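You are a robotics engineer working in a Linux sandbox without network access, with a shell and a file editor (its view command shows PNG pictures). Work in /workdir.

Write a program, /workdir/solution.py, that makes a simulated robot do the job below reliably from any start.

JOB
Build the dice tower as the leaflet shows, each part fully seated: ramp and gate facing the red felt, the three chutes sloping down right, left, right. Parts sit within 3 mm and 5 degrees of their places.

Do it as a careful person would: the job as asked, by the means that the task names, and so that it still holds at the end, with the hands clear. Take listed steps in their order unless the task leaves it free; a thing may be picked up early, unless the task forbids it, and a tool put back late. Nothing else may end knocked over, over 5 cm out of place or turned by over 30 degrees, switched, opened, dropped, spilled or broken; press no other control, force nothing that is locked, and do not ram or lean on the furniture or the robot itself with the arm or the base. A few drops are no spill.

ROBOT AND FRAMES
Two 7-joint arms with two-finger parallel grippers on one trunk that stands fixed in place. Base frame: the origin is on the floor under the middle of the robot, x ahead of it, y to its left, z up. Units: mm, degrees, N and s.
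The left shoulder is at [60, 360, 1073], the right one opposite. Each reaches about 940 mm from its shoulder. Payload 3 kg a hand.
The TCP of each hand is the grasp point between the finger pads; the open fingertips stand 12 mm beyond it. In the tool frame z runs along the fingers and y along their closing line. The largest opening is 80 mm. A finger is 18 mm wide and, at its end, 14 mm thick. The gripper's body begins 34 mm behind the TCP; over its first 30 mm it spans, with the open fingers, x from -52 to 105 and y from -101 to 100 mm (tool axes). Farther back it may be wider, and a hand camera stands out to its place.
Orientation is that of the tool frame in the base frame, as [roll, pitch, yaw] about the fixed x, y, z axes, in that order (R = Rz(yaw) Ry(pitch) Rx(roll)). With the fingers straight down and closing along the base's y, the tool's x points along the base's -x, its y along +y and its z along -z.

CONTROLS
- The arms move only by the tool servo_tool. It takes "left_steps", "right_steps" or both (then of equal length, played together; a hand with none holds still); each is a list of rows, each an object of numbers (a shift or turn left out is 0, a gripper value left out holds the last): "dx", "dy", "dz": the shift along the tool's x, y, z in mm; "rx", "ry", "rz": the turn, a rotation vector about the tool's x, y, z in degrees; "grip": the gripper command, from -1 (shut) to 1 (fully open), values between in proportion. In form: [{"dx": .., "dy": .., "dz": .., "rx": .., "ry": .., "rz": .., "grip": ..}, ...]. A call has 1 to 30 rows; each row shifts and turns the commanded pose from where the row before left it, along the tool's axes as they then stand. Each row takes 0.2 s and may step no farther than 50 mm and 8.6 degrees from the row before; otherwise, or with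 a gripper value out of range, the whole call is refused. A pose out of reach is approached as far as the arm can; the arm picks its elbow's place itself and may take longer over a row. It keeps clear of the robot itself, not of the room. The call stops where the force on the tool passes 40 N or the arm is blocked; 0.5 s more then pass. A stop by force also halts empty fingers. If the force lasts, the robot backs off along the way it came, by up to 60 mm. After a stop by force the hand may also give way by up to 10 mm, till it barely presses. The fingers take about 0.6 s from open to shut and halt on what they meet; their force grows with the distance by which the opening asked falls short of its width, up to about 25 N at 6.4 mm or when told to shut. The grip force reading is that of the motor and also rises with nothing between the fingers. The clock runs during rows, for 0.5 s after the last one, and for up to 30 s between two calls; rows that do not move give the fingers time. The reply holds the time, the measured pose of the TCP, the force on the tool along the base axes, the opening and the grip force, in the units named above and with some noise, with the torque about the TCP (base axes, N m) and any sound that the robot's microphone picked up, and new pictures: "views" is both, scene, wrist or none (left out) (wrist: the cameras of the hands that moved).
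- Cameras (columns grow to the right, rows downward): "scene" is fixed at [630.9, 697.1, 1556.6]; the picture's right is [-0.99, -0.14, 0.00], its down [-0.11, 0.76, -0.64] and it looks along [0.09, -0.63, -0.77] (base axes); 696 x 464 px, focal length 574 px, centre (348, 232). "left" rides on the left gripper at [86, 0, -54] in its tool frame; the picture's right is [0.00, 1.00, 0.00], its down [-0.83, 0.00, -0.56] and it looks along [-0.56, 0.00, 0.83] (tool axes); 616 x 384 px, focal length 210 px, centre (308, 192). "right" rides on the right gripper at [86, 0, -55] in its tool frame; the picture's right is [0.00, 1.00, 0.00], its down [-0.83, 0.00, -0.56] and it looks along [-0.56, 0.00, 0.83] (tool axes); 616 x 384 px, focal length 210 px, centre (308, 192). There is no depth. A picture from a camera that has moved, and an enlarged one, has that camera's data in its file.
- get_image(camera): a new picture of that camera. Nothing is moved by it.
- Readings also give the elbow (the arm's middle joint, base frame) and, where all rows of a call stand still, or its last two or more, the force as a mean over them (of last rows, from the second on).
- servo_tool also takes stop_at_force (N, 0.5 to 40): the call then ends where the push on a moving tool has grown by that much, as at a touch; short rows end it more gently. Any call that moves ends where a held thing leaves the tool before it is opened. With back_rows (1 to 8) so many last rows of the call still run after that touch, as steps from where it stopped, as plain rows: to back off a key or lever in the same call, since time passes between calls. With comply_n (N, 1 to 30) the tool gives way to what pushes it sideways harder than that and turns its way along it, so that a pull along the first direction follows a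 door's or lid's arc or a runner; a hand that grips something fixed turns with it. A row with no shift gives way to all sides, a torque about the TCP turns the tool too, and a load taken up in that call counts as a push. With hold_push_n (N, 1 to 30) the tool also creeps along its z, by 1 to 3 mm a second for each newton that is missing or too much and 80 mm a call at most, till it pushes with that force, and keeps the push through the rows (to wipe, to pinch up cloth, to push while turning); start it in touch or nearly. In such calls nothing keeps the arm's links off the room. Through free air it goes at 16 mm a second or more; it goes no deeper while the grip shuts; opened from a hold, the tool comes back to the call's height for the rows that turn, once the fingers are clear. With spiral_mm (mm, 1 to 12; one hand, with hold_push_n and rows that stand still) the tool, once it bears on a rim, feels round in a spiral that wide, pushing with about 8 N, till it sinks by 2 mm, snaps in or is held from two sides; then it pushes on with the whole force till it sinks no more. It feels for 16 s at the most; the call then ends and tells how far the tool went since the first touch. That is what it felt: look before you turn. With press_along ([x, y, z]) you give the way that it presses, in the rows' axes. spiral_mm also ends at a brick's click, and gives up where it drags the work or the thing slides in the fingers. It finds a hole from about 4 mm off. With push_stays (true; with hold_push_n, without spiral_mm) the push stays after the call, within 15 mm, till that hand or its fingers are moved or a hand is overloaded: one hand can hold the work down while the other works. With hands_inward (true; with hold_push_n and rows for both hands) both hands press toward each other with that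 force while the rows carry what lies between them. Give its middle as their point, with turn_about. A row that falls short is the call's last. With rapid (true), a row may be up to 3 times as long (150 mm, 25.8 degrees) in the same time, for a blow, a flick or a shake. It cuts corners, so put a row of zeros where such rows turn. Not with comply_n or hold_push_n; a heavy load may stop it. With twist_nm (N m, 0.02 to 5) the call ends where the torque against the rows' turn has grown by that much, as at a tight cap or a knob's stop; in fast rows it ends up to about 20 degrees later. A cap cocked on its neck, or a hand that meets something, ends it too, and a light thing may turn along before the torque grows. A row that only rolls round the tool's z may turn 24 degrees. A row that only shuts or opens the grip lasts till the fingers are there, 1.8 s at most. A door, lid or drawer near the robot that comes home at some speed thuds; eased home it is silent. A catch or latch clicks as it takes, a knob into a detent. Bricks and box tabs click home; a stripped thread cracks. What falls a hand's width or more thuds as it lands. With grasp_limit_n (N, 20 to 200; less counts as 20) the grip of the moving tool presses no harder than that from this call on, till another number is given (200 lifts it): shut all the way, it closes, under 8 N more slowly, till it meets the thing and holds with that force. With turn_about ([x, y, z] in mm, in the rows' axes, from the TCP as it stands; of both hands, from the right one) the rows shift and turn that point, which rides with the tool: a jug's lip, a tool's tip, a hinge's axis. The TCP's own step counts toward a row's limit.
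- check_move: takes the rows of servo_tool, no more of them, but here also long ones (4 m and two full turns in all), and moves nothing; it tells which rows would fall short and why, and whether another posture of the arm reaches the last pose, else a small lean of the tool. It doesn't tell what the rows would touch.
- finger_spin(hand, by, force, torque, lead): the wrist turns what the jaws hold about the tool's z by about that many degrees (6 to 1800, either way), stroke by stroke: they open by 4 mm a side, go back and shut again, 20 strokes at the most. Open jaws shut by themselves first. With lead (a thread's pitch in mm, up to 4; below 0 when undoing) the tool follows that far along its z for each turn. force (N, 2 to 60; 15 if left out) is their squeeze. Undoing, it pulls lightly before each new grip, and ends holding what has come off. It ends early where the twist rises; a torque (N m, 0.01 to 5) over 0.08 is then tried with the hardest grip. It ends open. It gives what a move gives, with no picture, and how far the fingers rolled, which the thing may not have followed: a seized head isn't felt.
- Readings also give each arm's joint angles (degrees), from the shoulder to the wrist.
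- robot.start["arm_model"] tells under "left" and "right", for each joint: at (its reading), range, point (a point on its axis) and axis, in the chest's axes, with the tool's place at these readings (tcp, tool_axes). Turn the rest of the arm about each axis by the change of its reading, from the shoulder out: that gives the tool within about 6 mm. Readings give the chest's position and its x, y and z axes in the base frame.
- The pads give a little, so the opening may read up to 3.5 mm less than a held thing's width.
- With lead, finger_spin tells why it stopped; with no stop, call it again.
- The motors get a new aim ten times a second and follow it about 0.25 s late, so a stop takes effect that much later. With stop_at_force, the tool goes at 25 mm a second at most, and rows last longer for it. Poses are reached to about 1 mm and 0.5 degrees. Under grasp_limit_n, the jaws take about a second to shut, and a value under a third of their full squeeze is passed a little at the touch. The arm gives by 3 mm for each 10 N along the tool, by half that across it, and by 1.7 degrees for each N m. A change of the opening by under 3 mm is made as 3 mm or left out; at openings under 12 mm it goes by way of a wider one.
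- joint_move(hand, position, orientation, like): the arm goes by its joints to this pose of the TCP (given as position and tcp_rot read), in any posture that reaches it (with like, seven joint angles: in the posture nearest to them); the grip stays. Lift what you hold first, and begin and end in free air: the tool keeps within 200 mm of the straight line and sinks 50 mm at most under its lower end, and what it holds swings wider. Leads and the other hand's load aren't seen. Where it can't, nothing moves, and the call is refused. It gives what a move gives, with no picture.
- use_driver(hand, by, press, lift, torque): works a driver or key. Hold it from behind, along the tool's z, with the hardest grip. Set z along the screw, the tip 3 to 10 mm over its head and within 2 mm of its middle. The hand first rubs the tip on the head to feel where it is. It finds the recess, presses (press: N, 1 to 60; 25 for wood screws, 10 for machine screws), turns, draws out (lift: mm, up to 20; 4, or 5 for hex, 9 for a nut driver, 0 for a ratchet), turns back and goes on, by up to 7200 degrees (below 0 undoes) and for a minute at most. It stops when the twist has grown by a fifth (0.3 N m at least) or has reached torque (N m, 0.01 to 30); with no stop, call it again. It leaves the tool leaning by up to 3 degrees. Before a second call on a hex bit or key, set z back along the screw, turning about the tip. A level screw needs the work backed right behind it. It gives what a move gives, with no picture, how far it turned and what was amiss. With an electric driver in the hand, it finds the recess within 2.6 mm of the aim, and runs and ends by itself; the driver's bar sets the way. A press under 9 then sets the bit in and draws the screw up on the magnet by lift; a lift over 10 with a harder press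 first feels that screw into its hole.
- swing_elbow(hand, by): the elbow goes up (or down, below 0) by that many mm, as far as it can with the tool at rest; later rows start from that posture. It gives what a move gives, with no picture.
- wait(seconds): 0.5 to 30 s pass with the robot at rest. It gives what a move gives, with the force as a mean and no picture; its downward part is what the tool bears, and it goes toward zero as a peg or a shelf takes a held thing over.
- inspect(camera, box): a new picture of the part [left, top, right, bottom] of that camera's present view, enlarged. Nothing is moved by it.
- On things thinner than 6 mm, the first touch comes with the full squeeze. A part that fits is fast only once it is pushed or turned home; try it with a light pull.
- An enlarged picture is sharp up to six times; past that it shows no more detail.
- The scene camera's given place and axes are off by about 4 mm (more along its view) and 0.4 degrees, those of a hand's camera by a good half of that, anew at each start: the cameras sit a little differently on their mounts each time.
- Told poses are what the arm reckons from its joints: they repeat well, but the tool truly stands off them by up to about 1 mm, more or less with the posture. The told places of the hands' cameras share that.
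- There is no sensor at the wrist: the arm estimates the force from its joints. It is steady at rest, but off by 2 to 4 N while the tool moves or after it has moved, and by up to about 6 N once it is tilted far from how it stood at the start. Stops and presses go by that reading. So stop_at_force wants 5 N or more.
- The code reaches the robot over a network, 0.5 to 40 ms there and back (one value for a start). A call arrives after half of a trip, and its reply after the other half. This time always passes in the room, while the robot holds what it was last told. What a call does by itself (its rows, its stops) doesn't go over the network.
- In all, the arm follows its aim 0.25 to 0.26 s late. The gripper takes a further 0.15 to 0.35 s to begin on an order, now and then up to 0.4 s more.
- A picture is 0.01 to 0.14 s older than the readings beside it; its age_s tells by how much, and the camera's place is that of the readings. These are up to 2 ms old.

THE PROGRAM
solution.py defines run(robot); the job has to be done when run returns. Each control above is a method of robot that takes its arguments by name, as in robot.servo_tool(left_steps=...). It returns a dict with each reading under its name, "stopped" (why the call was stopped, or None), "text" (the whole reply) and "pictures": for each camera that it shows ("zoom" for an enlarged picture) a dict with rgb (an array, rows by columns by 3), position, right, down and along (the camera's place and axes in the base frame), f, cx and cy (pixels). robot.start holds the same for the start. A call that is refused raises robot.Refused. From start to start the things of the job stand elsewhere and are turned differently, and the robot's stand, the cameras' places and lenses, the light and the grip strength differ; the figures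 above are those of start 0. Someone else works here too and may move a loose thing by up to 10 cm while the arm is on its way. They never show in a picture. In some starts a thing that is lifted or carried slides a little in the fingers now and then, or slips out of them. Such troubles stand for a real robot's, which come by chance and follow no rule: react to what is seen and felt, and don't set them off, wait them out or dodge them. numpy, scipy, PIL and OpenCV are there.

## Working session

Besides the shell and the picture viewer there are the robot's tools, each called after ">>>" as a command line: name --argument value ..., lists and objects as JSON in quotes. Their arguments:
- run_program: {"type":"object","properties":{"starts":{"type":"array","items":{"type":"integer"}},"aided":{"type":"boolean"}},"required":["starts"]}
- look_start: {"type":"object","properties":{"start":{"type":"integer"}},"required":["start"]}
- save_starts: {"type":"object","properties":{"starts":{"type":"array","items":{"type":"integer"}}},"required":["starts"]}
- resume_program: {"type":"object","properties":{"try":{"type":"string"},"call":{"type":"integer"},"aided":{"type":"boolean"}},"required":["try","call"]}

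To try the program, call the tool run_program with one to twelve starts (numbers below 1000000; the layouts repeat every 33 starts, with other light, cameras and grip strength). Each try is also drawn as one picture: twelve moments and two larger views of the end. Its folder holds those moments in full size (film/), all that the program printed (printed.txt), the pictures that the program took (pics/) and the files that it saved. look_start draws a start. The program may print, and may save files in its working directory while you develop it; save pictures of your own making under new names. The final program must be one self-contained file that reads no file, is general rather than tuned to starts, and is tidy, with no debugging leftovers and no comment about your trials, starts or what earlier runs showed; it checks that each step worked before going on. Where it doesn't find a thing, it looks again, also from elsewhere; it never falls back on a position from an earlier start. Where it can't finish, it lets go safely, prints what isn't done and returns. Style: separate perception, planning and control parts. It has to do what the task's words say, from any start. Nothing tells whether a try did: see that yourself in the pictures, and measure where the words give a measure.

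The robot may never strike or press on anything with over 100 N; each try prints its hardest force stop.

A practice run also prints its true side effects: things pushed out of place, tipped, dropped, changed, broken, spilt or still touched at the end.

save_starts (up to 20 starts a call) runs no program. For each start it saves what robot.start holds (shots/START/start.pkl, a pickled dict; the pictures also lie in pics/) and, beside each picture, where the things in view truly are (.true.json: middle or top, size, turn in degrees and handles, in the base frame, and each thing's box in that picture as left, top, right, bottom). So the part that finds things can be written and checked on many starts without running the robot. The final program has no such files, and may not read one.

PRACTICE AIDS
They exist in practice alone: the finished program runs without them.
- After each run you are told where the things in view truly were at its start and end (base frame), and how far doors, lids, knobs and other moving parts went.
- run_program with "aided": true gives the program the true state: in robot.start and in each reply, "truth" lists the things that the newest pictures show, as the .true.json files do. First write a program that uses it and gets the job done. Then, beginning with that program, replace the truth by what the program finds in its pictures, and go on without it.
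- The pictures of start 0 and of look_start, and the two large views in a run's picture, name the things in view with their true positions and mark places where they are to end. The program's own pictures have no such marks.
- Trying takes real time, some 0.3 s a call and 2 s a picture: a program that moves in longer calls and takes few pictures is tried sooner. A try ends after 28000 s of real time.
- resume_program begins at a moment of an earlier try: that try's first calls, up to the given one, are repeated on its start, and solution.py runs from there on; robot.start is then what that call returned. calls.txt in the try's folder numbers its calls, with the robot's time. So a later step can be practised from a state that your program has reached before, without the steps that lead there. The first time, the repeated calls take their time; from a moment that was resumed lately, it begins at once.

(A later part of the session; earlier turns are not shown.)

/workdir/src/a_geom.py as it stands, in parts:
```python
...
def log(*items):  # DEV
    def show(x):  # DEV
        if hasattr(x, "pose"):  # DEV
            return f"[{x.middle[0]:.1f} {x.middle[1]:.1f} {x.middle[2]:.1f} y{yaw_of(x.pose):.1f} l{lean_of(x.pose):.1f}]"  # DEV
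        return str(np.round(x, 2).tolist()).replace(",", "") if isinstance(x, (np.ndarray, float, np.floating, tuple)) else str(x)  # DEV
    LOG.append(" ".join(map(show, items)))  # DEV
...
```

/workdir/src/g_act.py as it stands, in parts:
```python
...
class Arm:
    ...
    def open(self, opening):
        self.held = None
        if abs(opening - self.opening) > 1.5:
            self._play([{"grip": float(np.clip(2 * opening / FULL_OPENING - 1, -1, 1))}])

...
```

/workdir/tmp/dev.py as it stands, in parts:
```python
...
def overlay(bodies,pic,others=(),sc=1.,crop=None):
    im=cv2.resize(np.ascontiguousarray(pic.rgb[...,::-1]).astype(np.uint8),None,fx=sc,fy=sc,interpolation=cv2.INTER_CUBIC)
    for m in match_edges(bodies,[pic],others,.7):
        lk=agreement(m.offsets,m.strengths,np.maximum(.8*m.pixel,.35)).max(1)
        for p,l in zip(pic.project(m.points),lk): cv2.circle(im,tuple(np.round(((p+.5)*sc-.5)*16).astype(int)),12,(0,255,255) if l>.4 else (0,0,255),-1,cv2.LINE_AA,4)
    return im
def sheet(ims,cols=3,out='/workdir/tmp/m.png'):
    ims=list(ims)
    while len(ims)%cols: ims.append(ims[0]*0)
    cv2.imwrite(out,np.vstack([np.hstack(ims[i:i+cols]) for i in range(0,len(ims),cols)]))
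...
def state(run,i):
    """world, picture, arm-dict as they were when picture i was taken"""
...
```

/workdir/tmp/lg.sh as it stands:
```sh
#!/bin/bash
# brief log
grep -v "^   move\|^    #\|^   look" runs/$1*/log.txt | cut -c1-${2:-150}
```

```bash
cd /workdir; tmp/lg.sh 012 | grep -v "^ found" | cut -c1-130; grep "elbow\|reset" runs/012*/log.txt
```

```text
calibrated 0.72 [715.1 71.2 760.8 y-88.9 l0.1] [717.5 71.6 748.0 y91.0 l0.0] [1034.7 66.3 885.5 y-9.0 l32.0] [0.7 0.87 -0.33] [2.4
stock 0 9 [715.1 71.2 760.8 y-88.9 l0.1]
RAMP ramp [575.2 224.3 765.0 y-117.3 l0.9] right final [0.0 10.25 23.03] lean 31 30 yaw 153 -179
  part 0.92 [-0.81 0.46 -0.42 0.57 0.89 -0.06]
  ways [0.96] 0.83
   shut 44.5 25.9 
  in hand 0.83 1 [0.14 0.48 0.32 0.03 -0.04 0.13]
  in hand 0.93 1 [-0.5 -0.18 -0.05 -0.01 -0.15 0.02]
  tower 0.81 [0.01 0.65 -0.9 -0.02 0.04 -0.07]
  in hand 0.94 1 [0.41 -0.03 -0.16 0.12 0.17 -0.04]
  tower 0.79 [-0.19 0.04 -0.39 0.0 0.06 -0.06]
  seat [0 0] [-0.49 0.44 0.67] 0.13 0.11
  tower 0.79 [0.13 0.1 -0.11 0.01 0.07 0.0]
  placed 0.92 [-0.56 0.58 0.35] -0.0 0.12
GATEHOUSE gatehouse [817.3 -41.6 777.6 y-95.1 l1.1] right final [0.0 -1.2 45.29] lean 19 20 yaw 175 -179
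  part 0.82 [0.53 -0.39 -0.94 -0.94 -0.39 0.01]
  ways [0.88 0.83 0.8 0.81] 0.05
   shut 55.6 25.7 
  in hand 0.8 1 [-0.12 0.07 0.16 0.13 0.01 0.04]
  in hand 0.76 1 [0.18 0.39 -0.46 0.05 0.07 -0.06]
  tower 0.7 [-0.5 -0.31 0.03 0.01 0.02 -0.01]
  in hand 0.73 1 [0.14 -0.04 0.67 -0.06 -0.02 0.06]
  tower 0.62 [0.44 0.1 0.18 0.0 0.04 0.05]
  seat [0 0] [-0.43 0.8 0.49] 0.05 0.39
  tower 0.74 [-0.07 0.27 0.15 0.01 -0.01 0.01]
  placed 0.75 [-0.4 0.44 0.15] 0.08 0.09
FIRST CHUTE chute [686.6 243.4 761.6 y-162.6 l0.4] left final [0.0 0.0 16.5] lean 0 0 yaw -73 1
  part 0.85 [0.09 0.12 -0.21 -0.01 -0.37 0.14]
  ways [0.9 0.79 0.72 0.78] 0.07
   shut 55.4 25.9 
  in hand 0.72 1 [-0.03 -0.3 -0.09 0.14 -0.16 -0.09]
  in hand 0.57 29 [0.65 -0.57 0.19 0.02 0.27 0.09]
  tower 0.7 [0.42 -0.32 0.9 -0.0 -0.05 0.11]
  in hand 0.7 1 [0.28 -0.19 -0.05 0.03 -0.0 -0.0]
  tower 0.61 [-0.03 0.04 0.42 0.01 -0.06 -0.03]
  seat [0 0] [-0.17 -0.06 0.05] 0.25 0.18
  tower 0.62 [0.09 -0.19 -0.05 0.01 0.01 -0.0]
  placed 0.82 [-0.17 -0.15 0.03] 0.05 0.29
FIRST STOREY storey [813.5 182.9 766.8 y98.1 l1.0] left final [0.0 0.0 21.5] lean 1 0 yaw -82 1
  part 0.84 [0.38 -0.01 0.82 0.53 -0.99 0.01]
  ways [0.87] 0.71
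   shut 55.6 26.1 
  in hand 0.69 1 [0.27 0.88 0.41 -0.1 0.22 -0.02]
  in hand 0.76 1 [0.59 -0.7 0.16 -0.04 0.09 -0.02]
  tower 0.7 [-0.01 0.01 0.05 -0.02 -0.02 0.01]
  in hand 0.78 1 [-0.13 0.03 -0.44 0.09 -0.14 -0.07]
  tower 0.57 [0.22 0.16 0.07 0.0 -0.01 0.15]
  seat [0 0] [-0.45 -0.1 0.35] 0.47 0.19
  tower 0.55 [-0.27 -0.09 0.1 -0.03 0.05 -0.13]
  placed 0.77 [-0.39 -0.12 -0.01] 0.5 0.05
SECOND CHUTE chute [565.3 -11.4 761.9 y-144.0 l0.7] left final [0.0 0.61 16.45] lean 10 10 yaw -54 -179
  part 0.78 [0.36 -0.66 -0.48 0.31 -0.55 -0.1]
  ways [0.85 0.73 0.66 0.73] 0.07
   shut 55.4 25.4 
  in hand 0.61 29 [0.31 -1.01 0.31 -0.06 -0.17 0.06]
  in hand 0.72 1 [1.04 1.02 -0.13 0.02 0.25 0.0]
  tower 0.57 [0.15 -0.05 0.02 0.02 -0.14 0.06]
  in hand 0.77 1 [-0.45 -0.06 -0.0 -0.01 -0.07 -0.02]
  tower 0.54 [-0.34 -0.04 -0.18 0.02 0.02 0.03]
  seat [0 0] [0.65 0.11 0.2] 0.38 0.09
  tower 0.51 [0.36 -0.07 -0.09 0.01 0.05 0.02]
  placed 0.76 [0.6 0.36 0.34] 0.25 0.37
SECOND STOREY storey [841.6 280.6 766.2 y-24.5 l1.3] left final [0.0 -0.61 21.45] lean 9 10 yaw -24 1
  part 0.73 [0.47 0.35 1.1 0.6 -1.14 -0.12]
  ways [0.82] 0.67
   shut 55.6 26.2 
  in hand 0.61 29 [0.02 -1.08 -0.34 0.02 0.26 0.01]
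  in hand 0.68 1 [0.46 0.01 0.13 -0.08 0.01 0.03]
  tower 0.64 [-0.34 -0.11 0.16 0.04 0.01 0.04]
  in hand 0.68 1 [-0.12 0.12 0.13 -0.04 -0.0 0.04]
  tower 0.55 [0.34 0.25 -0.12 0.01 0.03 0.07]
  seat [0 0] [-0.69 -0.13 0.18] 0.18 0.12
  tower 0.56 [0.13 -0.41 0.07 0.03 -0.0 -0.19]
  placed 0.69 [-0.7 -0.25 -0.22] 0.5 0.19
   reset [27.0 -38.0 -35.0 146.0 -22.0 68.0 7.0] [-8.0 -31.0 -4.0 147.0 -2.0 64.0 -10.0] 
THIRD CHUTE chute [727.9 -172.0 761.3 y7.9 l1.3] right final [0.0 -1.2 16.29] lean 21 20 yaw -82 -179
  part 0.85 [0.62 0.4 -1.35 -1.48 0.04 -0.51]
  ways [0.9 0.72 0.63 0.73] 0.08
   shut 55.4 26.0 
  in hand 0.82 1 [0.03 0.67 -0.52 0.09 -0.09 0.07]
  in hand 0.67 1 [-0.39 -0.48 0.02 0.0 0.07 0.0]
  tower 0.51 [-0.2 0.9 -0.68 0.06 0.06 -0.2]
  in hand 0.71 1 [-0.32 0.54 -0.3 0.04 -0.17 0.06]
  tower 0.51 [-0.12 -0.26 -0.51 0.03 0.16 0.01]
  seat [0 0] [-0.65 -0.2 0.11] 0.01 0.29
  tower 0.45 [0.23 0.15 -0.32 0.01 0.12 -0.07]
  placed 0.69 [-0.65 -0.21 0.31] 0.16 0.33
   elbow [10.0 59.0 42.0 60.0 -53.0 60.0 -127.0] [30.0 51.0 5.0 63.0 -18.0 51.0 -139.0] 
CROWN crown [716.1 -75.4 762.5 y22.1 l0.2] left final [-0.61 0.0 16.45] lean 10 10 yaw 22 -89
  part 0.88 [0.37 -0.51 -0.31 0.11 0.14 0.04]
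  ways [0.93] 0.77
   shut 55.6 26.2 
  in hand 0.76 1 [-0.04 0.05 0.16 0.17 -0.05 -0.01]
  in hand 0.8 1 [-0.6 0.76 -0.17 -0.05 -0.21 0.02]
  tower 0.66 [0.27 -0.41 0.95 -0.01 -0.16 0.16]
  in hand 0.8 1 [-0.23 -0.16 0.11 0.02 0.06 -0.04]
  tower 0.6 [0.09 0.0 0.19 0.0 -0.03 -0.02]
  seat [0 0] [-0.21 -0.04 0.34] 0.13 0.18
  tower 0.56 [-0.09 0.14 -0.29 0.02 0.01 0.12]
  placed 0.79 [-0.28 -0.06 0.19] 0.01 0.42
   elbow [-4.0 49.0 38.0 70.0 -20.0 66.0 -59.0] [11.0 43.0 14.0 70.0 -1.0 64.0 -68.0] 
FENCE fence [684.3 303.5 763.4 y179.2 l0.3] left final [0.0 0.15 33.5] lean 2 3 yaw -91 1
  part 0.87 [0.14 0.07 0.12 0.51 -0.04 -0.4]
  ways [0.94 0.58] 0.11
   shut 57.4 25.8 
  in hand 0.77 1 [-0.52 0.9 -0.31 -0.34 -1.15 0.06]
  in hand 0.86 1 [0.66 -0.43 2.39 -0.06 0.92 -0.05]
  tower 0.73 [-0.23 -0.24 0.15 -0.05 -0.07 0.06]
  in hand 0.83 1 [-0.03 -0.2 -0.05 0.01 0.16 0.0]
  tower 0.8 [-0.62 -0.09 0.27 -0.03 -0.18 -0.01]
  seat [0 0] [-0.22 0.32 0.01] -0.29 0.16
  tower 0.8 [-0.34 0.09 -0.01 -0.04 -0.08 0.0]
  placed 0.81 [-0.12 0.2 0.05] 0.12 0.51
stock 9 0 [715.3 71.6 760.7 y-88.7 l0.3]
cpu 38
   reset [27.0 -38.0 -35.0 146.0 -22.0 68.0 7.0] [-8.0 -31.0 -4.0 147.0 -2.0 64.0 -10.0] 
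   elbow [10.0 59.0 42.0 60.0 -53.0 60.0 -127.0] [30.0 51.0 5.0 63.0 -18.0 51.0 -139.0] 
   elbow [-4.0 49.0 38.0 70.0 -20.0 66.0 -59.0] [11.0 43.0 14.0 70.0 -1.0 64.0 -68.0] 
```

View /workdir/runs/012_start3/film.png

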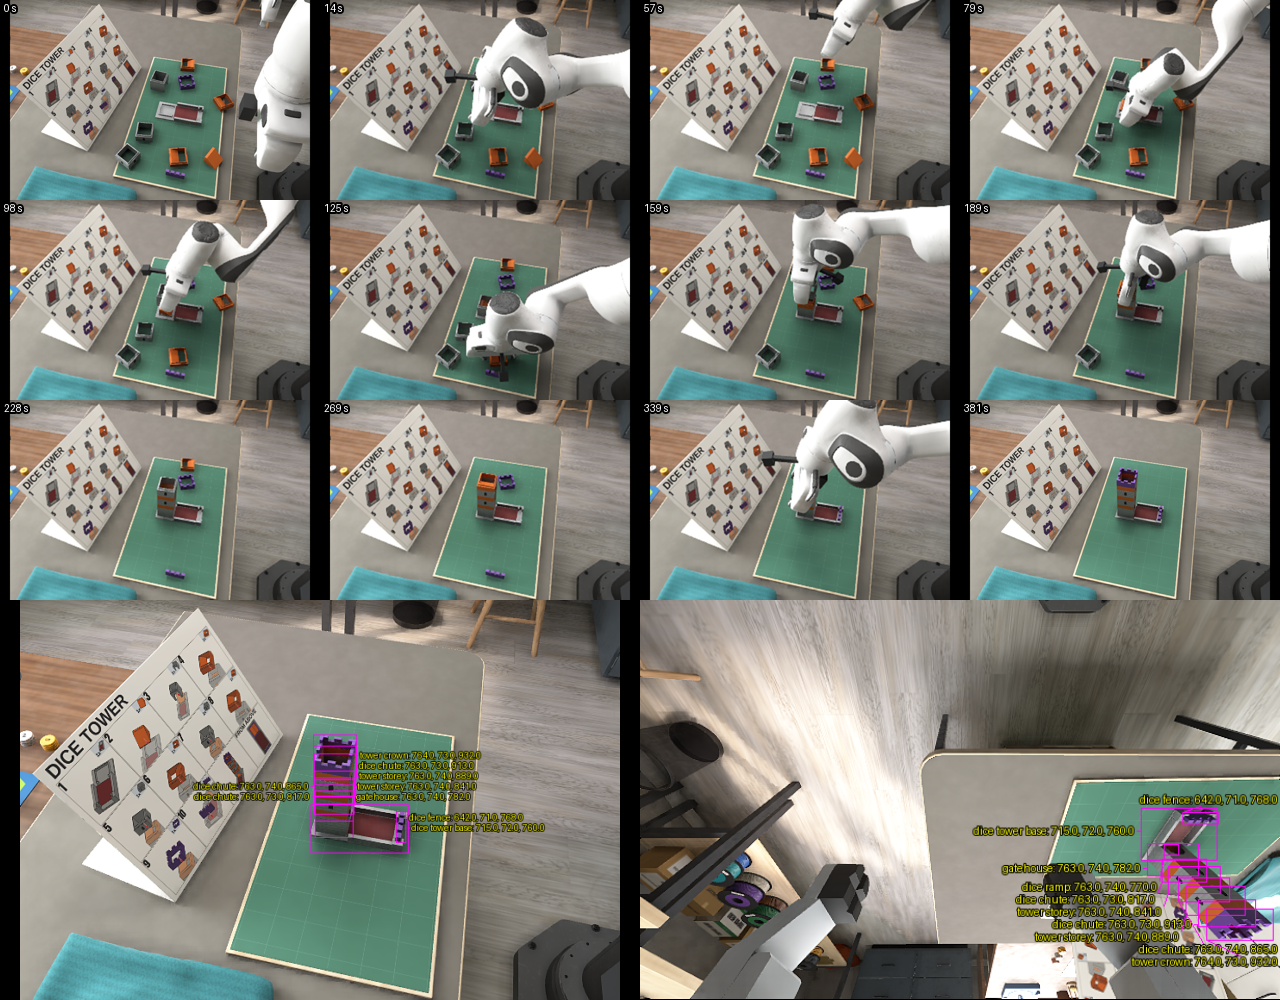

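>>> run_program --starts '[0,1,23,25,31,11]'

```text
start 0: the program ran to its end; ended at 723 s after 364 calls; force stops 0; side effects: none; picture: runs/013_start0/film.png
truly, at the start (base frame, mm): dice tower base middle [746.0, 129.0, 760.0], turned -91.0 degrees; dice ramp middle [678.0, 234.0, 765.0], turned -105.0 degrees; gatehouse middle [759.0, -72.0, 777.0], turned -2.0 degrees; dice chute middle [752.0, 239.0, 761.0], turned -96.0 degrees; tower storey middle [850.0, 236.0, 767.0], turned -84.0 degrees; dice chute middle [713.0, -173.0, 757.0], turned -11.0 degrees; tower storey middle [617.0, 143.0, 767.0], turned -83.0 degrees; dice chute middle [622.0, -63.0, 761.0], turned 48.0 degrees; tower crown middle [806.0, -155.0, 761.0], turned -113.0 degrees; dice fence middle [699.0, 385.0, 763.0], turned -11.0 degrees; dice tower work board middle [749.0, 129.0, 744.0], turned -91.0 degrees
truly, at the end (base frame, mm): dice tower base middle [747.0, 129.0, 760.0], turned -91.0 degrees; dice ramp middle [794.0, 128.0, 770.0], turned -91.0 degrees; gatehouse middle [794.0, 128.0, 782.0], turned -91.0 degrees; dice chute middle [794.0, 128.0, 817.0], turned -91.0 degrees; tower storey middle [850.0, 236.0, 767.0], turned -84.0 degrees; dice chute middle [713.0, -173.0, 757.0], turned -12.0 degrees; tower storey middle [719.0, 130.0, 772.0], turned 176.0 degrees; dice chute middle [622.0, -63.0, 761.0], turned 48.0 degrees; tower crown middle [806.0, -155.0, 761.0], turned -113.0 degrees; dice fence middle [699.0, 385.0, 763.0], turned -11.0 degrees
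Looking again: the gatehouse is not where it was
Looking again: the arm was stopped: stopped in row 17 (left hand): the held thing left the tool; the commanded pose is now the measured one
While setting down: a part slipped out of the fingers
Looking again: the base is not in sight
Looking again: the base is not in sight
Looking again: the base is not in sight
Looking again: the base is not in sight
Looking again: the base is not in sight
Looking again: the base is not in sight
Looking again: the base is not in sight
Looking again: the base is not in sight
Looking again: the base is not in sight
Looking again: the base is not in sight
Looking again: the base is not in sight
Looking again: the base is not in sight
Not done: first storey, second chute, second storey, third chute, crown, fence

start 1: the program ran to its end; ended at 1310 s after 607 calls; force stops 0; side effects: none; picture: runs/013_start1/film.png
truly, at the start (base frame, mm): dice tower base middle [829.0, 159.0, 760.0], turned -92.0 degrees; dice ramp middle [711.0, 367.0, 765.0], turned 159.0 degrees; gatehouse middle [767.0, -45.0, 777.0], turned 106.0 degrees; dice chute middle [812.0, 265.0, 761.0], turned 94.0 degrees; tower storey middle [693.0, 153.0, 767.0], turned -43.0 degrees; dice chute middle [869.0, -58.0, 761.0], turned 121.0 degrees; tower storey middle [797.0, 452.0, 764.0], turned -21.0 degrees; dice chute middle [681.0, 46.0, 761.0], turned -55.0 degrees; tower crown middle [777.0, 63.0, 762.0], turned -9.0 degrees; dice fence middle [670.0, 245.0, 763.0], turned -176.0 degrees; dice tower work board middle [832.0, 159.0, 744.0], turned -92.0 degrees
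truly, at the end (base frame, mm): dice tower base middle [830.0, 159.0, 760.0], turned -92.0 degrees; dice ramp middle [877.0, 157.0, 770.0], turned -92.0 degrees; gatehouse middle [877.0, 157.0, 782.0], turned -92.0 degrees; dice chute middle [878.0, 157.0, 865.0], turned 88.0 degrees; tower storey middle [878.0, 157.0, 889.0], turned 178.0 degrees; dice chute middle [877.0, 157.0, 913.0], turned -92.0 degrees; tower storey middle [877.0, 157.0, 841.0], turned -2.0 degrees; dice chute middle [877.0, 157.0, 817.0], turned -92.0 degrees; tower crown middle [877.0, 157.0, 932.0], turned -2.0 degrees; dice fence middle [757.0, 163.0, 768.0], turned 88.0 degrees
Looking again: a part slipped out of the fingers
Looking again: the chute is not where it was
Looking again: the chute has shifted too far in the fingers
While setting down: the chute is not where it was
Looking again: the held chute can't be made out
While setting down: the chute is not where it was
Looking again: the chute is not where it was
Looking again: the chute is not where it was
Looking again: the arm was stopped: stopped in row 23 (left hand): the held thing left the tool; the commanded pose is now the measured one
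While setting down: a part slipped out of the fingers

start 23: the program ran to its end; ended at 1196 s after 558 calls; force stops 0; side effects: none; picture: runs/013_start23/film.png
truly, at the start (base frame, mm): dice tower base middle [726.0, 66.0, 760.0], turned -89.0 degrees; dice ramp middle [614.0, 225.0, 765.0], turned 176.0 degrees; gatehouse middle [719.0, -105.0, 777.0], turned -98.0 degrees; dice chute middle [726.0, 176.0, 761.0], turned -94.0 degrees; tower storey middle [723.0, 253.0, 767.0], turned -173.0 degrees; dice chute middle [704.0, -204.0, 761.0], turned 3.0 degrees; tower storey middle [825.0, 306.0, 767.0], turned 39.0 degrees; dice chute middle [618.0, -78.0, 761.0], turned 27.0 degrees; tower crown middle [822.0, -160.0, 762.0], turned 101.0 degrees; dice fence middle [544.0, 100.0, 749.0], turned 55.0 degrees
truly, at the end (base frame, mm): dice tower base middle [725.0, 66.0, 760.0], turned -89.0 degrees; dice ramp middle [773.0, 67.0, 770.0], turned -89.0 degrees; gatehouse middle [773.0, 67.0, 782.0], turned -89.0 degrees; dice chute middle [772.0, 68.0, 913.0], turned -89.0 degrees; tower storey middle [772.0, 68.0, 889.0], turned 91.0 degrees; dice chute middle [773.0, 67.0, 865.0], turned 91.0 degrees; tower storey middle [773.0, 67.0, 841.0], turned 1.0 degrees; dice chute middle [773.0, 67.0, 817.0], turned -89.0 degrees; tower crown middle [772.0, 68.0, 932.0], turned -179.0 degrees; dice fence middle [652.0, 65.0, 768.0], turned -88.0 degrees; dice tower work board middle [728.0, 66.0, 744.0], turned -89.0 degrees
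Looking again: the held crown can't be made out
While setting down: the crown is not where it was
Looking again: a part slipped out of the fingers
Looking again: the arm fell short
Looking again: the arm fell short
While setting down: a part slipped out of the fingers
Looking again: the arm fell short
Looking again: the arm fell short
Looking again: a part slipped out of the fingers
Looking again: the arm fell short
Looking again: the arm fell short
Looking again: the arm fell short
Looking again: the arm fell short
Looking again: the arm fell short
Looking again: the arm fell short
Traceback (most recent call last):
  File "solution.py", line 1857, in run
    try: _run(rec)
         ~~~~^^^^^
  File "solution.py", line 1823, in run
    job.park(arm)
    ~~~~~~~~^^^^^
  File "solution.py", line 1610, in park
    self.travel(arm, rest)
    ~~~~~~~~~~~^^^^^^^^^^^
  File "solution.py", line 1604, in travel
    raise Trouble("the arm fell short")
<run_path>.Trouble: the arm fell short

start 25: the program ran to its end; ended at 1507 s after 696 calls; force stops 0; side effects: none; picture: runs/013_start25/film.png
truly, at the start (base frame, mm): dice tower base middle [762.0, 80.0, 760.0], turned -90.0 degrees; dice ramp middle [594.0, 262.0, 763.0], turned 75.0 degrees; gatehouse middle [835.0, -182.0, 777.0], turned 70.0 degrees; dice chute middle [752.0, 201.0, 761.0], turned 80.0 degrees; tower storey middle [772.0, 290.0, 767.0], turned 6.0 degrees; dice chute middle [733.0, -120.0, 761.0], turned -177.0 degrees; tower storey middle [887.0, 318.0, 767.0], turned -36.0 degrees; dice chute middle [607.0, -56.0, 761.0], turned -24.0 degrees; tower crown middle [765.0, -35.0, 762.0], turned -85.0 degrees; dice fence middle [577.0, 66.0, 748.0], turned -126.0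 degrees; dice tower work board middle [765.0, 80.0, 744.0], turned -90.0 degrees
truly, at the end (base frame, mm): dice tower base middle [762.0, 80.0, 760.0], turned -90.0 degrees; dice ramp middle [810.0, 80.0, 770.0], turned -90.0 degrees; gatehouse middle [810.0, 80.0, 782.0], turned -90.0 degrees; dice chute middle [663.0, -27.0, 761.0], turned -60.0 degrees; tower storey middle [811.0, 80.0, 841.0], turned -90.0 degrees; dice chute middle [733.0, -120.0, 761.0], turned -177.0 degrees; tower storey middle [887.0, 318.0, 767.0], turned -36.0 degrees; dice chute middle [810.0, 80.0, 817.0], turned -90.0 degrees; tower crown middle [765.0, -35.0, 762.0], turned -85.0 degrees; dice fence middle [575.0, 67.0, 744.0], turned -124.0 degrees
Looking again: the chute has shifted too far in the fingers
While setting down: the chute is not where it was
Looking again: the chute has shifted too far in the fingers
Looking again: the chute has shifted too far in the fingers
While setting down: the chute is not where it was
Looking again: the second chute doesn't show in its place
Looking again: the chute has shifted too far in the fingers
While setting down: the chute is not where it was
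Looking again: the chute has been moved
Looking again: the held chute can't be made out
Looking again: the chute has shifted too far in the fingers
Looking again: the held chute can't be made out
Looking again: the chute has shifted too far in the fingers
Looking again: the second chute doesn't show in its place
Looking again: the chute has shifted too far in the fingers
While setting down: the chute is not where it was
Looking again: the held chute can't be made out
Looking again: the chute has shifted too far in the fingers
While setting down: the chute is not where it was
Not done: second chute, second storey, third chute, crown, fence

start 31: the program ran to its end; ended at 568 s after 290 calls; force stops 0; side effects: none; picture: runs/013_start31/film.png
truly, at the start (base frame, mm): dice tower base middle [609.0, 58.0, 760.0], turned 96.0 degrees; dice ramp middle [561.0, 163.0, 765.0], turned -21.0 degrees; gatehouse middle [827.0, -51.0, 777.0], turned -93.0 degrees; dice chute middle [721.0, 228.0, 761.0], turned -52.0 degrees; tower storey middle [816.0, 174.0, 767.0], turned -80.0 degrees; dice chute middle [789.0, -203.0, 761.0], turned -160.0 degrees; tower storey middle [842.0, 317.0, 767.0], turned -5.0 degrees; dice chute middle [628.0, -38.0, 761.0], turned 21.0 degrees; tower crown middle [729.0, -55.0, 762.0], turned -82.0 degrees; dice fence middle [739.0, 112.0, 763.0], turned 101.0 degrees; dice tower work board middle [724.0, 60.0, 744.0], turned -87.0 degrees
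truly, at the end (base frame, mm): dice tower base middle [609.0, 58.0, 760.0], turned 96.0 degrees; dice ramp middle [561.0, 53.0, 770.0], turned 97.0 degrees; gatehouse middle [561.0, 53.0, 782.0], turned 96.0 degrees; dice chute middle [561.0, 53.0, 913.0], turned 96.0 degrees; tower storey middle [561.0, 53.0, 889.0], turned 6.0 degrees; dice chute middle [562.0, 53.0, 865.0], turned -84.0 degrees; tower storey middle [561.0, 53.0, 841.0], turned -174.0 degrees; dice chute middle [561.0, 53.0, 817.0], turned 96.0 degrees; tower crown middle [561.0, 53.0, 932.0], turned -84.0 degrees; dice fence middle [681.0, 66.0, 768.0], turned 97.0 degrees
Looking again: the first storey doesn't show in its place
Looking again: the held chute can't be made out
While setting down: the chute is not where it was

start 11: the program ran to its end; ended at 474 s after 248 calls; force stops 0; side effects: none; picture: runs/013_start11/film.png
truly, at the start (base frame, mm): dice tower base middle [747.0, 111.0, 760.0], turned -91.0 degrees; dice ramp middle [604.0, 267.0, 765.0], turned -165.0 degrees; gatehouse middle [846.0, -6.0, 777.0], turned -97.0 degrees; dice chute middle [738.0, 219.0, 761.0], turned 66.0 degrees; tower storey middle [849.0, 219.0, 767.0], turned -84.0 degrees; dice chute middle [715.0, -78.0, 761.0], turned -32.0 degrees; tower storey middle [704.0, 403.0, 764.0], turned -49.0 degrees; dice chute middle [615.0, 22.0, 761.0], turned 31.0 degrees; tower crown middle [818.0, -127.0, 762.0], turned 87.0 degrees; dice fence middle [839.0, 360.0, 763.0], turned 81.0 degrees; dice tower work board middle [750.0, 111.0, 744.0], turned -91.0 degrees
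truly, at the end (base frame, mm): dice tower base middle [748.0, 110.0, 760.0], turned -91.0 degrees; dice ramp middle [795.0, 110.0, 770.0], turned -91.0 degrees; gatehouse middle [795.0, 110.0, 782.0], turned -91.0 degrees; dice chute middle [795.0, 111.0, 865.0], turned 89.0 degrees; tower storey middle [795.0, 111.0, 889.0], turned -91.0 degrees; dice chute middle [795.0, 111.0, 913.0], turned -91.0 degrees; tower storey middle [795.0, 110.0, 841.0], turned 179.0 degrees; dice chute middle [795.0, 110.0, 817.0], turned -91.0 degrees; tower crown middle [795.0, 111.0, 932.0], turned -1.0 degrees; dice fence middle [675.0, 111.0, 768.0], turned 89.0 degrees
Looking again: the chute has been moved
```

```bash
ls /workdir/runs /workdir/runs/013*
```

```text
/workdir/runs:
002_start1
004_start3
005_start3
006_start3
007_start3
008_start3
009_start0
009_start1
009_start25
010_start3
011_start3
012_start3
013_start0
013_start1
013_start11
013_start23
013_start25
013_start31

/workdir/runs/013_start0:
calls.pkl
calls.txt
film
film.png
log.txt
pics
printed.txt
solution.py

/workdir/runs/013_start1:
calls.pkl
calls.txt
film
film.png
log.txt
pics
printed.txt
solution.py

/workdir/runs/013_start11:
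calls.pkl
calls.txt
film
film.png
log.txt
pics
printed.txt
solution.py

/workdir/runs/013_start23:
calls.pkl
calls.txt
film
film.png
log.txt
pics
printed.txt
solution.py

/workdir/runs/013_start25:
calls.pkl
calls.txt
film
film.png
log.txt
pics
printed.txt
solution.py

/workdir/runs/013_start31:
calls.pkl
calls.txt
film
film.png
log.txt
pics
printed.txt
solution.py
```

```bash
cd /workdir; cat > tmp/tr.py <<'E'
import sys,glob
# context before each trouble
L=open(glob.glob(f'/workdir/runs/{sys.argv[1]}*/log.txt')[0]).read().split('\n')
n=int(sys.argv[2]) if len(sys.argv)>2 else 8
first=int(sys.argv[3]) if len(sys.argv)>3 else 0
last=int(sys.argv[4]) if len(sys.argv)>4 else 99
idx=[i for i,l in enumerate(L) if l.startswith('TROUBLE')][first:last]
shown=-1
for i in idx:
    h=max([k for k in range(i) if L[k][:3].isupper() and L[k][:3].isalpha() and not L[k].startswith('TROUBLE')] or [0])
    if shown<h<i-n: print(L[h][:150]); print('  ...')
    for k in range(max(i-n,shown+1),i+1): print(L[k][:150].replace('-0.0 ','0 ').replace(' 0.0 ',' 0 '))
    shown=i
E
python3 tmp/tr.py 013_start0 12 0 4; python3 tmp/tr.py 013_start11 5; python3 tmp/tr.py 013_start31 7
```

```text
  tower 0.9 [-0.05 -0.47 0.39 -0.01 0.05 -0.02]
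   move l 10 [0.41 -0.23 1.26 0.03 -0.11 -0.03]  [-0.4 1.4 3.1] 44.4 [3 64 22 69 -32 44 -148]
  seat [0 0] [0.2 0.45 0.44] -0.03 0.11
   move l 10 [-0.5 0.2 -0.28 0 0.0 0.0]  [-0.1 0.5 0.0] 64.8 [2 59 23 72 -31 46 -148]
    #68 inspect
  tower 0.86 [0.07 0.12 -0.15 -0.01 0.09 0.05]
  placed 0.92 [0.38 0.28 0.46] -0.09 0.17
GATEHOUSE gatehouse [759.5 -71.6 776.8 y-1.3 l0.4] left final [-1.2 0 45.29] lean 20 20 yaw -1 -91
   move l 33 [0.53 0.02 0.94 -0.37 0.37 0.15]  [0.2 0.8 1.9] 64.8 [40 60 -11 64 -1 40 36]
    #74 get_image
    #75 inspect
  part 0.16 [-0.28 -0.94 0.51 3.46 -1.83 -1.89]
TROUBLE the gatehouse is not where it was
FIRST STOREY storey [617.0 144.3 765.8 y-173.1 l0.7] left final [0.0 -0.61 21.45] lean 9 10 yaw 7 179
   move l 17 [-0.43 -0.49 0.4 0.2 -0.21 0.26]  [0.2 0.8 -1.6] 75.6 [23 33 -3 109 7 46 22]
    #139 get_image
    #140 inspect
  part 0.7 [-0.57 0.2 1.29 -0.36 0.53 -0.26]
  ways [0.74] 0.67
   move l 14 [0.78 -0.29 -0.97 -0.02 -0.01 -0.1]  [0.2 -0.6 -0.3] 75.6 [22 40 -2 107 8 42 20]
   shut 55.6 24.9 
   move l 8 [0.1 0.1 -0.1 -0.1 -0.01 0.02]  [-0.1 0.3 -1.4] 55.6 [22 35 -2 108 8 46 21]
    #144 inspect
  in hand 0.7 1 [0.39 0.45 -0.3 0.06 -0.07 0.04]
   move l 34 [-80.16 6.41 -0.66 -8.74 8.13 85.71] stopped in row 17 (left hand): the held thing left the tool; the commanded pose is now the measured 
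TROUBLE the arm was stopped: stopped in row 17 (left hand): the held thing left the tool; the commanded pose is now the measured one
   move l 9 [-0.5 -0.1 -0.2 0 0.0 0.0]  [-0.1 1.3 -0.5] 0 [6 35 14 94 -10 51 -70]
TROUBLE2 a part slipped out of the fingers
   move l 14 [-0.82 0.46 0.18 0.14 0.23 -0.12]  [-0.1 1.3 -0.4] 80.1 [-7 35 18 95 -34 31 -138]
    #154 get_image
   move l 25 [0.23 0.02 -0.38 -0.1 -0.1 0.07]  [-0.4 1.8 0.0] 80.1 [27 23 -6 114 -6 29 26]
    #156 get_image
   move l 16 [1.2 -0.6 0.6 0 -0.3 -0.1]  [0.5 0.6 -0.6] 80.1 [11 -33 -21 147 -12 64 -2]
   move r 3 [-0.1 -0.3 0 0.0 0 0.1]  [0.0 -0.3 0.3] 80.1 [-20 -31 8 147 4 64 -16]
   move r 16 [0.73 -0.38 -0.52 -0.1 0 -0.19]  [0.6 0.7 -0.5] 80.1 [6 36 27 86 -12 69 35]
    #160 get_image
   move r 15 [0.11 0.56 0.14 -0.1 0 -0.1]  [0.6 1.9 0.6] 80.1 [3 44 33 78 -36 75 -47]
    #162 get_image
   move r 14 [-0.69 -0.06 0.18 0.16 -0.21 0.38]  [-0.5 -1.3 -1.4] 80.1 [-3 47 42 84 -60 48 -114]
    #164 get_image
TROUBLE the base is not in sight
   move r 27 [1.2 -0.1 0.3 0.1 0.2 0.3]  [0.1 1.7 -0.3] 75.5 [-24 -31 11 147 6 64 -18]
   elbow [18.0 -34.0 -27.0 147.0 -17.0 66.0 1.0] [12.0 -33.0 -22.0 147.0 -13.0 65.0 -2.0] 
FIRST CHUTE chute [739.0 218.3 761.1 y65.4 l0.0] left final [0.0 -0.61 16.45] lean 10 10 yaw -25 179
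   move l 18 [0.01 0.78 -0.5 -0.13 0.05 0.19]  [0.5 0.1 1.6] 64.6 [20 51 -10 80 6 60 -15]
    #76 get_image
TROUBLE the chute has been moved
FIRST STOREY storey [842.8 319.6 766.5 y85.2 l0.7] left final [0.0 -0.61 21.45] lean 10 10 yaw -5 -174
  ...
  in hand 0.69 1 [0.29 0.07 -0.22 -0.06 0.32 -0.05]
  tower 0.54 [0.2 -0.19 0.18 0.01 0.01 -0.01]
   move l 10 [0.29 0.31 0.89 -0.15 -0.15 -0.15]  [-0.2 -0.2 1.9] 55.5 [4 32 27 112 -12 48 -136]
  seat [0 0] [0.17 -0.25 0.09] -0.16 0.21
   move l 10 [0.17 -0.05 0.03 0 0.0 0.0]  [-0.2 0.1 -0.6] 75.5 [2 28 30 112 -10 53 -137]
    #102 inspect
  tower 0.39 [0.17 0.43 0.23 -0.04 0.01 -0.14]
TROUBLE the first storey doesn't show in its place
SECOND CHUTE chute [722.3 229.3 760.1 y-51.7 l1.0] left final [0.0 0.0 16.5] lean 1 0 yaw -52 -84
  ...
    #143 inspect
  in hand 0.49 29 [-13.09 -0.26 9.17 -0.03 -9.92 0.06]
  tower 0.6 [-0.11 0.12 -0.19 0.07 0.01 0.07]
   move l 9 [0.0 -0.4 -0.7 -0.01 0.07 -0.07]  [2.1 0.9 0.1] 55.0 [11 13 12 130 76 38 -124]
   move l 4 [0.15 -0.11 0.49 0.16 0.1 0.08]  [2.0 0.3 0.1] 55.0 [14 12 11 131 61 33 -110]
    #146 inspect
  in hand 0.45 29 [10.87 -0.04 -3.45 -0.01 13.65 0.03]
TROUBLE the held chute can't be made out
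    #149 inspect
  in hand 0.42 29 [-0.13 -0.12 0.14 0.04 -0.08 -0.04]
   move l 12 [-0.83 0.66 0.01 -0.06 0.02 -0.07]  [0.5 0.3 0.4] 55.0 [4 32 4 121 61 40 -135]
   move l 6 [-0.63 -0.34 0.01 -0.06 0.02 -0.07]  [0.1 0.5 0.0] 55.0 [4 33 4 120 61 39 -136]
   move l 6 [0.2 -0.1 -0.25 0 0.0 0.0]  [0.8 0.9 -1.4] 76.2 [4 30 4 122 60 40 -134]
    #154 inspect
  part 0.5 [2.8 3.16 -0.97 -1.81 0.53 -1.71]
TROUBLE2 the chute is not where it was
```

```bash
cd /workdir; cat > tmp/u2.py <<'E'
from dev import *
from d_find import *
import sys
# usage: run:idx:what ...   what in held,tower,loose,all
ims=[]
for arg in sys.argv[1:]:
    run,i,what=(arg.split(':')+['all'])[:3]
    w,p,a=state(run,int(i))
    bodies={'held':[a['held']] if a and a['held'] else [],'tower':w.tower,'loose':w.loose,'all':w.kit,'none':[]}[what]
    im=overlay(bodies,p,w.kit,1.) if bodies else p.rgb[...,::-1].astype(np.uint8).copy()
    im=cv2.resize(im,(616,384)); cv2.putText(im,arg,(5,15),0,.5,(255,255,255),1); ims.append(im)
sheet(ims,2 if len(ims)<=4 else 3)
E
cd tmp; python3 u2.py 013_start0:74 013_start0:75 013_start0:160:none 013_start11:76 013_start31:102 013_start31:143:held
```

```text
(no output)
```

View /workdir/tmp/m.png

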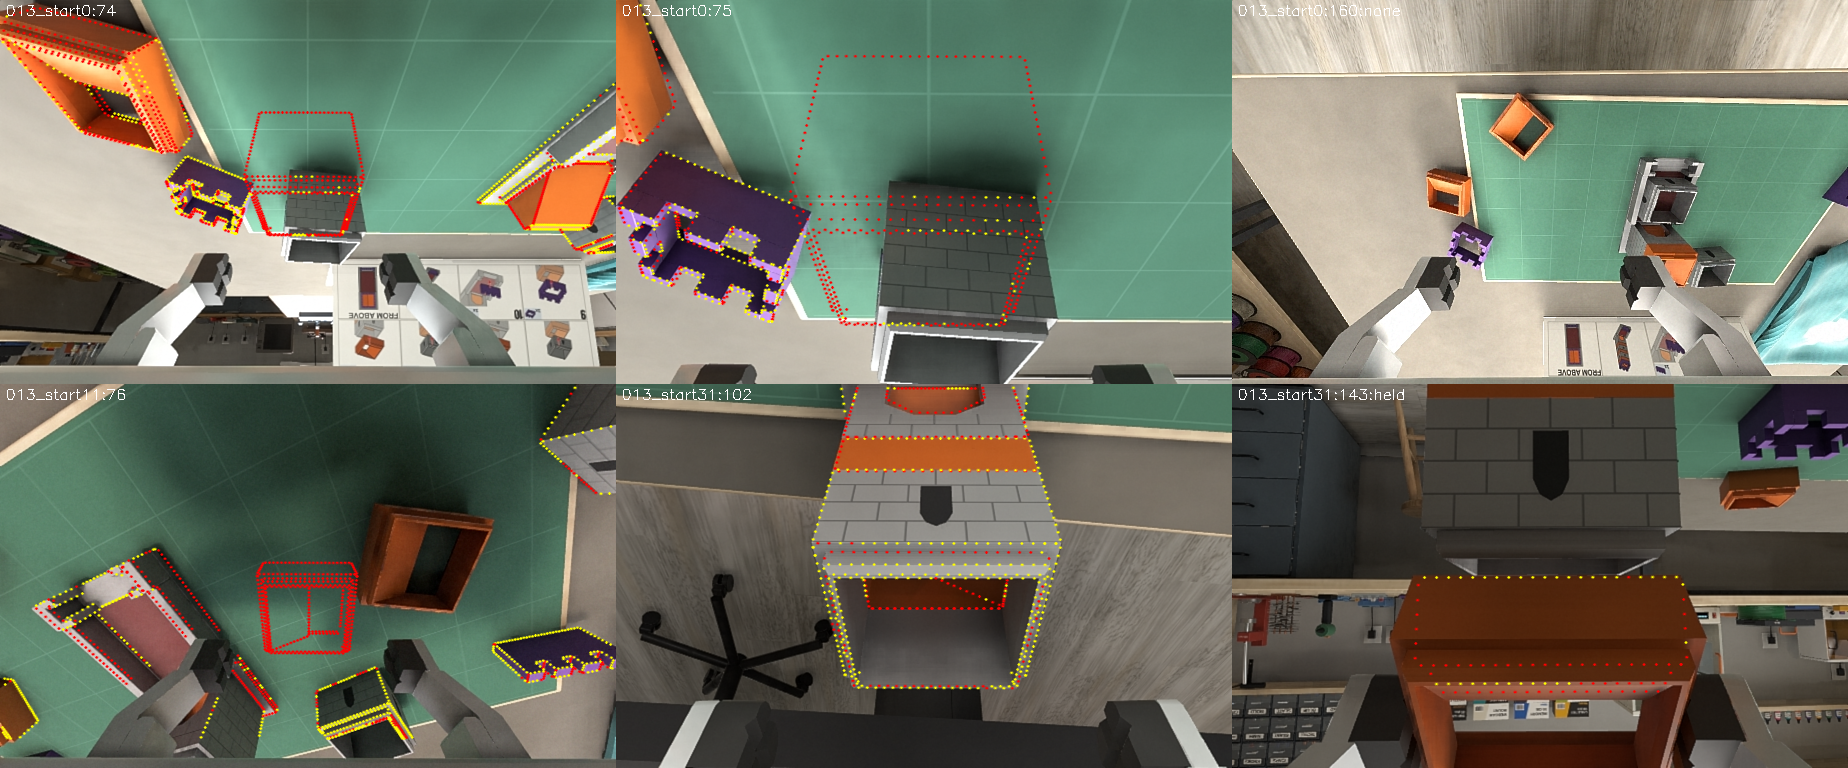

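```bash
cd /workdir; cat > tmp/hl.sh <<'E'
#!/bin/bash
# compact history: picture number joined to the result that follows
awk '/^    #/{n=$1; next} /^   move/{next} /^ found/{next} /^  ways/{next} {gsub(/-0\.0 /,"0 "); printf "%s %s\n", n, $0; n=""}' /workdir/runs/$1*/log.txt | cut -c1-${2:-118}
E
chmod +x tmp/hl.sh; tmp/hl.sh 013_start31 | sed -n '/SECOND CHUTE/,/TROUBLE2/p' | head -16; echo; tmp/hl.sh 013_start25 | grep -v "  tower\|shut" | sed -n '/SECOND CHUTE/,$p' | head -60
```

```text
 SECOND CHUTE chute [722.3 229.3 760.1 y-51.7 l1.0] left final [0.0 0.0 16.5] lean 1 0 yaw -52 -84
#129   part 0.82 [-1.06 -0.34 0.73 -0.15 -1.07 0.05]
    shut 55.4 35.6 
#133   in hand 0.66 1 [-0.14 0 -0.2 0.02 -0.09 -0.04]
#135   in hand 0.64 20 [8.82 0.04 19.07 -0.13 39.56 0.06]
   tower 0.64 [-0.31 0.51 0.73 -0.1 -0.15 0.23]
#137   in hand 0.51 29 [1.19 0.43 5.67 0.04 9.31 -0.01]
   tower 0.74 [0.14 -0.37 0.07 -0.05 -0.03 -0.08]
#139   in hand 0.5 29 [-5.91 0.15 -0.23 0.0 -9.22 0.02]
   tower 0.79 [0.09 0.08 0.0 0.05 0.04 0.11]
#141   in hand 0.5 29 [4.17 0.15 0.15 0.07 6.97 -0.04]
   tower 0.76 [-0.08 0.03 -0.05 -0.02 -0.04 -0.1]
#143   in hand 0.49 29 [-13.09 -0.26 9.17 -0.03 -9.92 0.06]
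   tower 0.6 [-0.11 0.12 -0.19 0.07 0.01 0.07]
#146   in hand 0.45 29 [10.87 -0.04 -3.45 -0.01 13.65 0.03]
 TROUBLE the held chute can't be made out

 SECOND CHUTE chute [751.5 201.4 759.2 y80.0 l0.3] left final [0.0 0.61 16.45] lean 10 10 yaw -10 0
#129   part 0.76 [0.06 0.03 0.25 -0.18 -0.18 -0.13]
#133   in hand 0.55 29 [1.39 -0.21 13.18 0.13 22.34 -0.06]
#135   in hand 0.59 29 [-0.21 -0.05 0.54 0.03 0.99 -0.01]
#137   in hand 0.56 29 [9.92 -0.44 -1.22 -0.01 13.49 -0.02]
#140   in hand 0.55 29 [-0.29 -0.02 0.12 0.03 0.46 -0.03]
 TROUBLE the chute has shifted too far in the fingers
#143   in hand 0.66 8 [-14.47 0.02 7.87 -0.1 -11.62 0.09]
#148   part 0.31 [-1.66 -1.38 0.02 0.74 -0.87 0.08]
 TROUBLE2 the chute is not where it was
#159    elbow [67.0 39.0 -47.0 104.0 33.0 38.0 6.0] [46.0 30.0 -23.0 105.0 8.0 33.0 21.0] 
    reset [26.0 -37.0 -34.0 146.0 -21.0 67.0 6.0] [-16.0 -31.0 3.0 147.0 2.0 64.0 -14.0] 
#170 stock 4 5 [762.7 80.3 758.5 y-89.7 l0.1]
    elbow [-5.0 44.0 37.0 87.0 -54.0 43.0 -119.0] [9.0 38.0 18.0 89.0 -38.0 37.0 -126.0] 
 SECOND CHUTE chute [663.4 -26.2 759.3 y-59.7 l0.5] left final [0.0 0.61 16.45] lean 10 10 yaw -150 0
#178   part 0.83 [-1.34 1.01 0.16 0.47 -0.01 -0.11]
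#182   in hand 0.75 1 [0.41 -0.95 0.42 0.06 0.23 -0.06]
#185   in hand 0.71 11 [3.1 -0.06 13.15 0.1 23.89 -0.03]
 TROUBLE the chute has shifted too far in the fingers
#188   in hand 0.66 14 [-2.59 0.3 -13.87 0.13 -24.12 0.09]
#193   part 0.83 [-0.13 0.1 -0.1 0.05 0.02 0.06]
#212 stock 4 5 [762.6 80.2 758.6 y-89.8 l0.1]
    elbow [-6.0 45.0 39.0 86.0 -56.0 45.0 -119.0] [4.0 40.0 25.0 88.0 -44.0 39.0 -124.0] 
    elbow [18.0 -35.0 -27.0 147.0 -17.0 66.0 2.0] [12.0 -34.0 -22.0 147.0 -13.0 65.0 -1.0] 
 SECOND CHUTE chute [653.7 279.9 758.6 y0.1 l0.6] left final [0.0 0.61 16.45] lean 11 10 yaw -90 0
#221   part 0.81 [-0.05 0.5 0.94 0.65 0.12 -0.01]
#225   in hand 0.67 1 [0.61 0.06 0.03 0.07 0.17 0.01]
#227   in hand 0.7 11 [1.21 -0.13 14.14 0.27 23.98 -0.14]
#229   in hand 0.65 11 [11.13 0.4 -1.4 0.05 16.49 0.02]
 TROUBLE the chute has shifted too far in the fingers
#232   in hand 0.65 7 [-16.72 0.23 8.2 -0.11 -14.25 0.07]
#237   part 0.3 [-2.05 -1.11 0.1 0.56 -1.09 0.24]
 TROUBLE2 the chute is not where it was
#248    elbow [68.0 40.0 -48.0 104.0 35.0 38.0 4.0] [50.0 31.0 -28.0 105.0 13.0 33.0 18.0] 
    reset [31.0 -40.0 -39.0 146.0 -25.0 69.0 9.0] [-15.0 -31.0 2.0 147.0 2.0 64.0 -14.0] 
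#258 stock 4 5 [762.8 80.2 758.6 y-89.7 l0.0]
    elbow [-10.0 48.0 46.0 86.0 -63.0 48.0 -116.0] [6.0 39.0 22.0 88.0 -42.0 38.0 -124.0] 
 SECOND CHUTE chute [663.6 -26.6 759.1 y-59.6 l0.6] left final [0.0 0.61 16.45] lean 10 10 yaw -150 0
#266   part 0.84 [-1.51 1.17 0.2 0.57 0.21 -0.18]
#270   in hand 0.78 1 [0.18 -0.79 0.04 -0.01 0.15 -0.08]
#273   in hand 0.7 11 [2.96 -0.03 13.34 0.18 24.06 -0.05]
#275   in hand 0.6 29 [-1.12 -0.23 0.75 0.01 -0.3 -0.02]
#277   in hand 0.56 29 [0.73 -0.29 -0.56 -0.04 0.1 0.02]
   seat [0 0] [-0.19 0.39 -0.61] 0.04 0.25
 TROUBLE the second chute doesn't show in its place
#292    reset [22.0 -36.0 -30.0 146.0 -19.0 67.0 4.0] [-15.0 -31.0 3.0 147.0 2.0 64.0 -14.0] 
#301 stock 4 5 [762.7 80.2 758.4 y-89.7 l0.0]
    elbow [-9.0 46.0 43.0 86.0 -60.0 46.0 -117.0] [11.0 38.0 16.0 89.0 -36.0 36.0 -127.0] 
 SECOND CHUTE chute [798.0 80.5 865.4 y91.2 l8.0] left final [0.0 0.61 16.45] lean 18 10 yaw 1 0
#309   part 0.71 [-0.14 -0.5 0.14 -0.25 0.23 -0.33]
#313   in hand 0.67 11 [2.33 -0.48 12.59 0.22 23.45 -0.15]
#315   in hand 0.61 29 [10.49 -0.08 -0.75 0.04 16.05 -0.03]
 TROUBLE the chute has shifted too far in the fingers
#318   in hand 0.65 7 [-15.67 0.0 7.35 -0.11 -13.9 0.09]
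#323   part 0.3 [-1.61 -1.23 -0.03 0.74 -0.97 0.04]
 TROUBLE2 the chute is not where it was
#342 stock 4 5 [762.8 80.5 758.6 y-89.6 l0.3]
    elbow [-6.0 44.0 38.0 87.0 -55.0 44.0 -119.0] [7.0 39.0 20.0 88.0 -40.0 38.0 -126.0] 
 SECOND CHUTE chute [665.0 -26.4 759.0 y-59.9 l0.6] left final [0.0 0.61 16.45] lean 10 10 yaw -150 0
#349 TROUBLE the chute has been moved
```

```bash
cd /workdir/tmp; python3 u2.py 013_start25:133:held 013_start25:185:held 013_start25:227:held 013_start31:135:held
```

```text
(no output)
```

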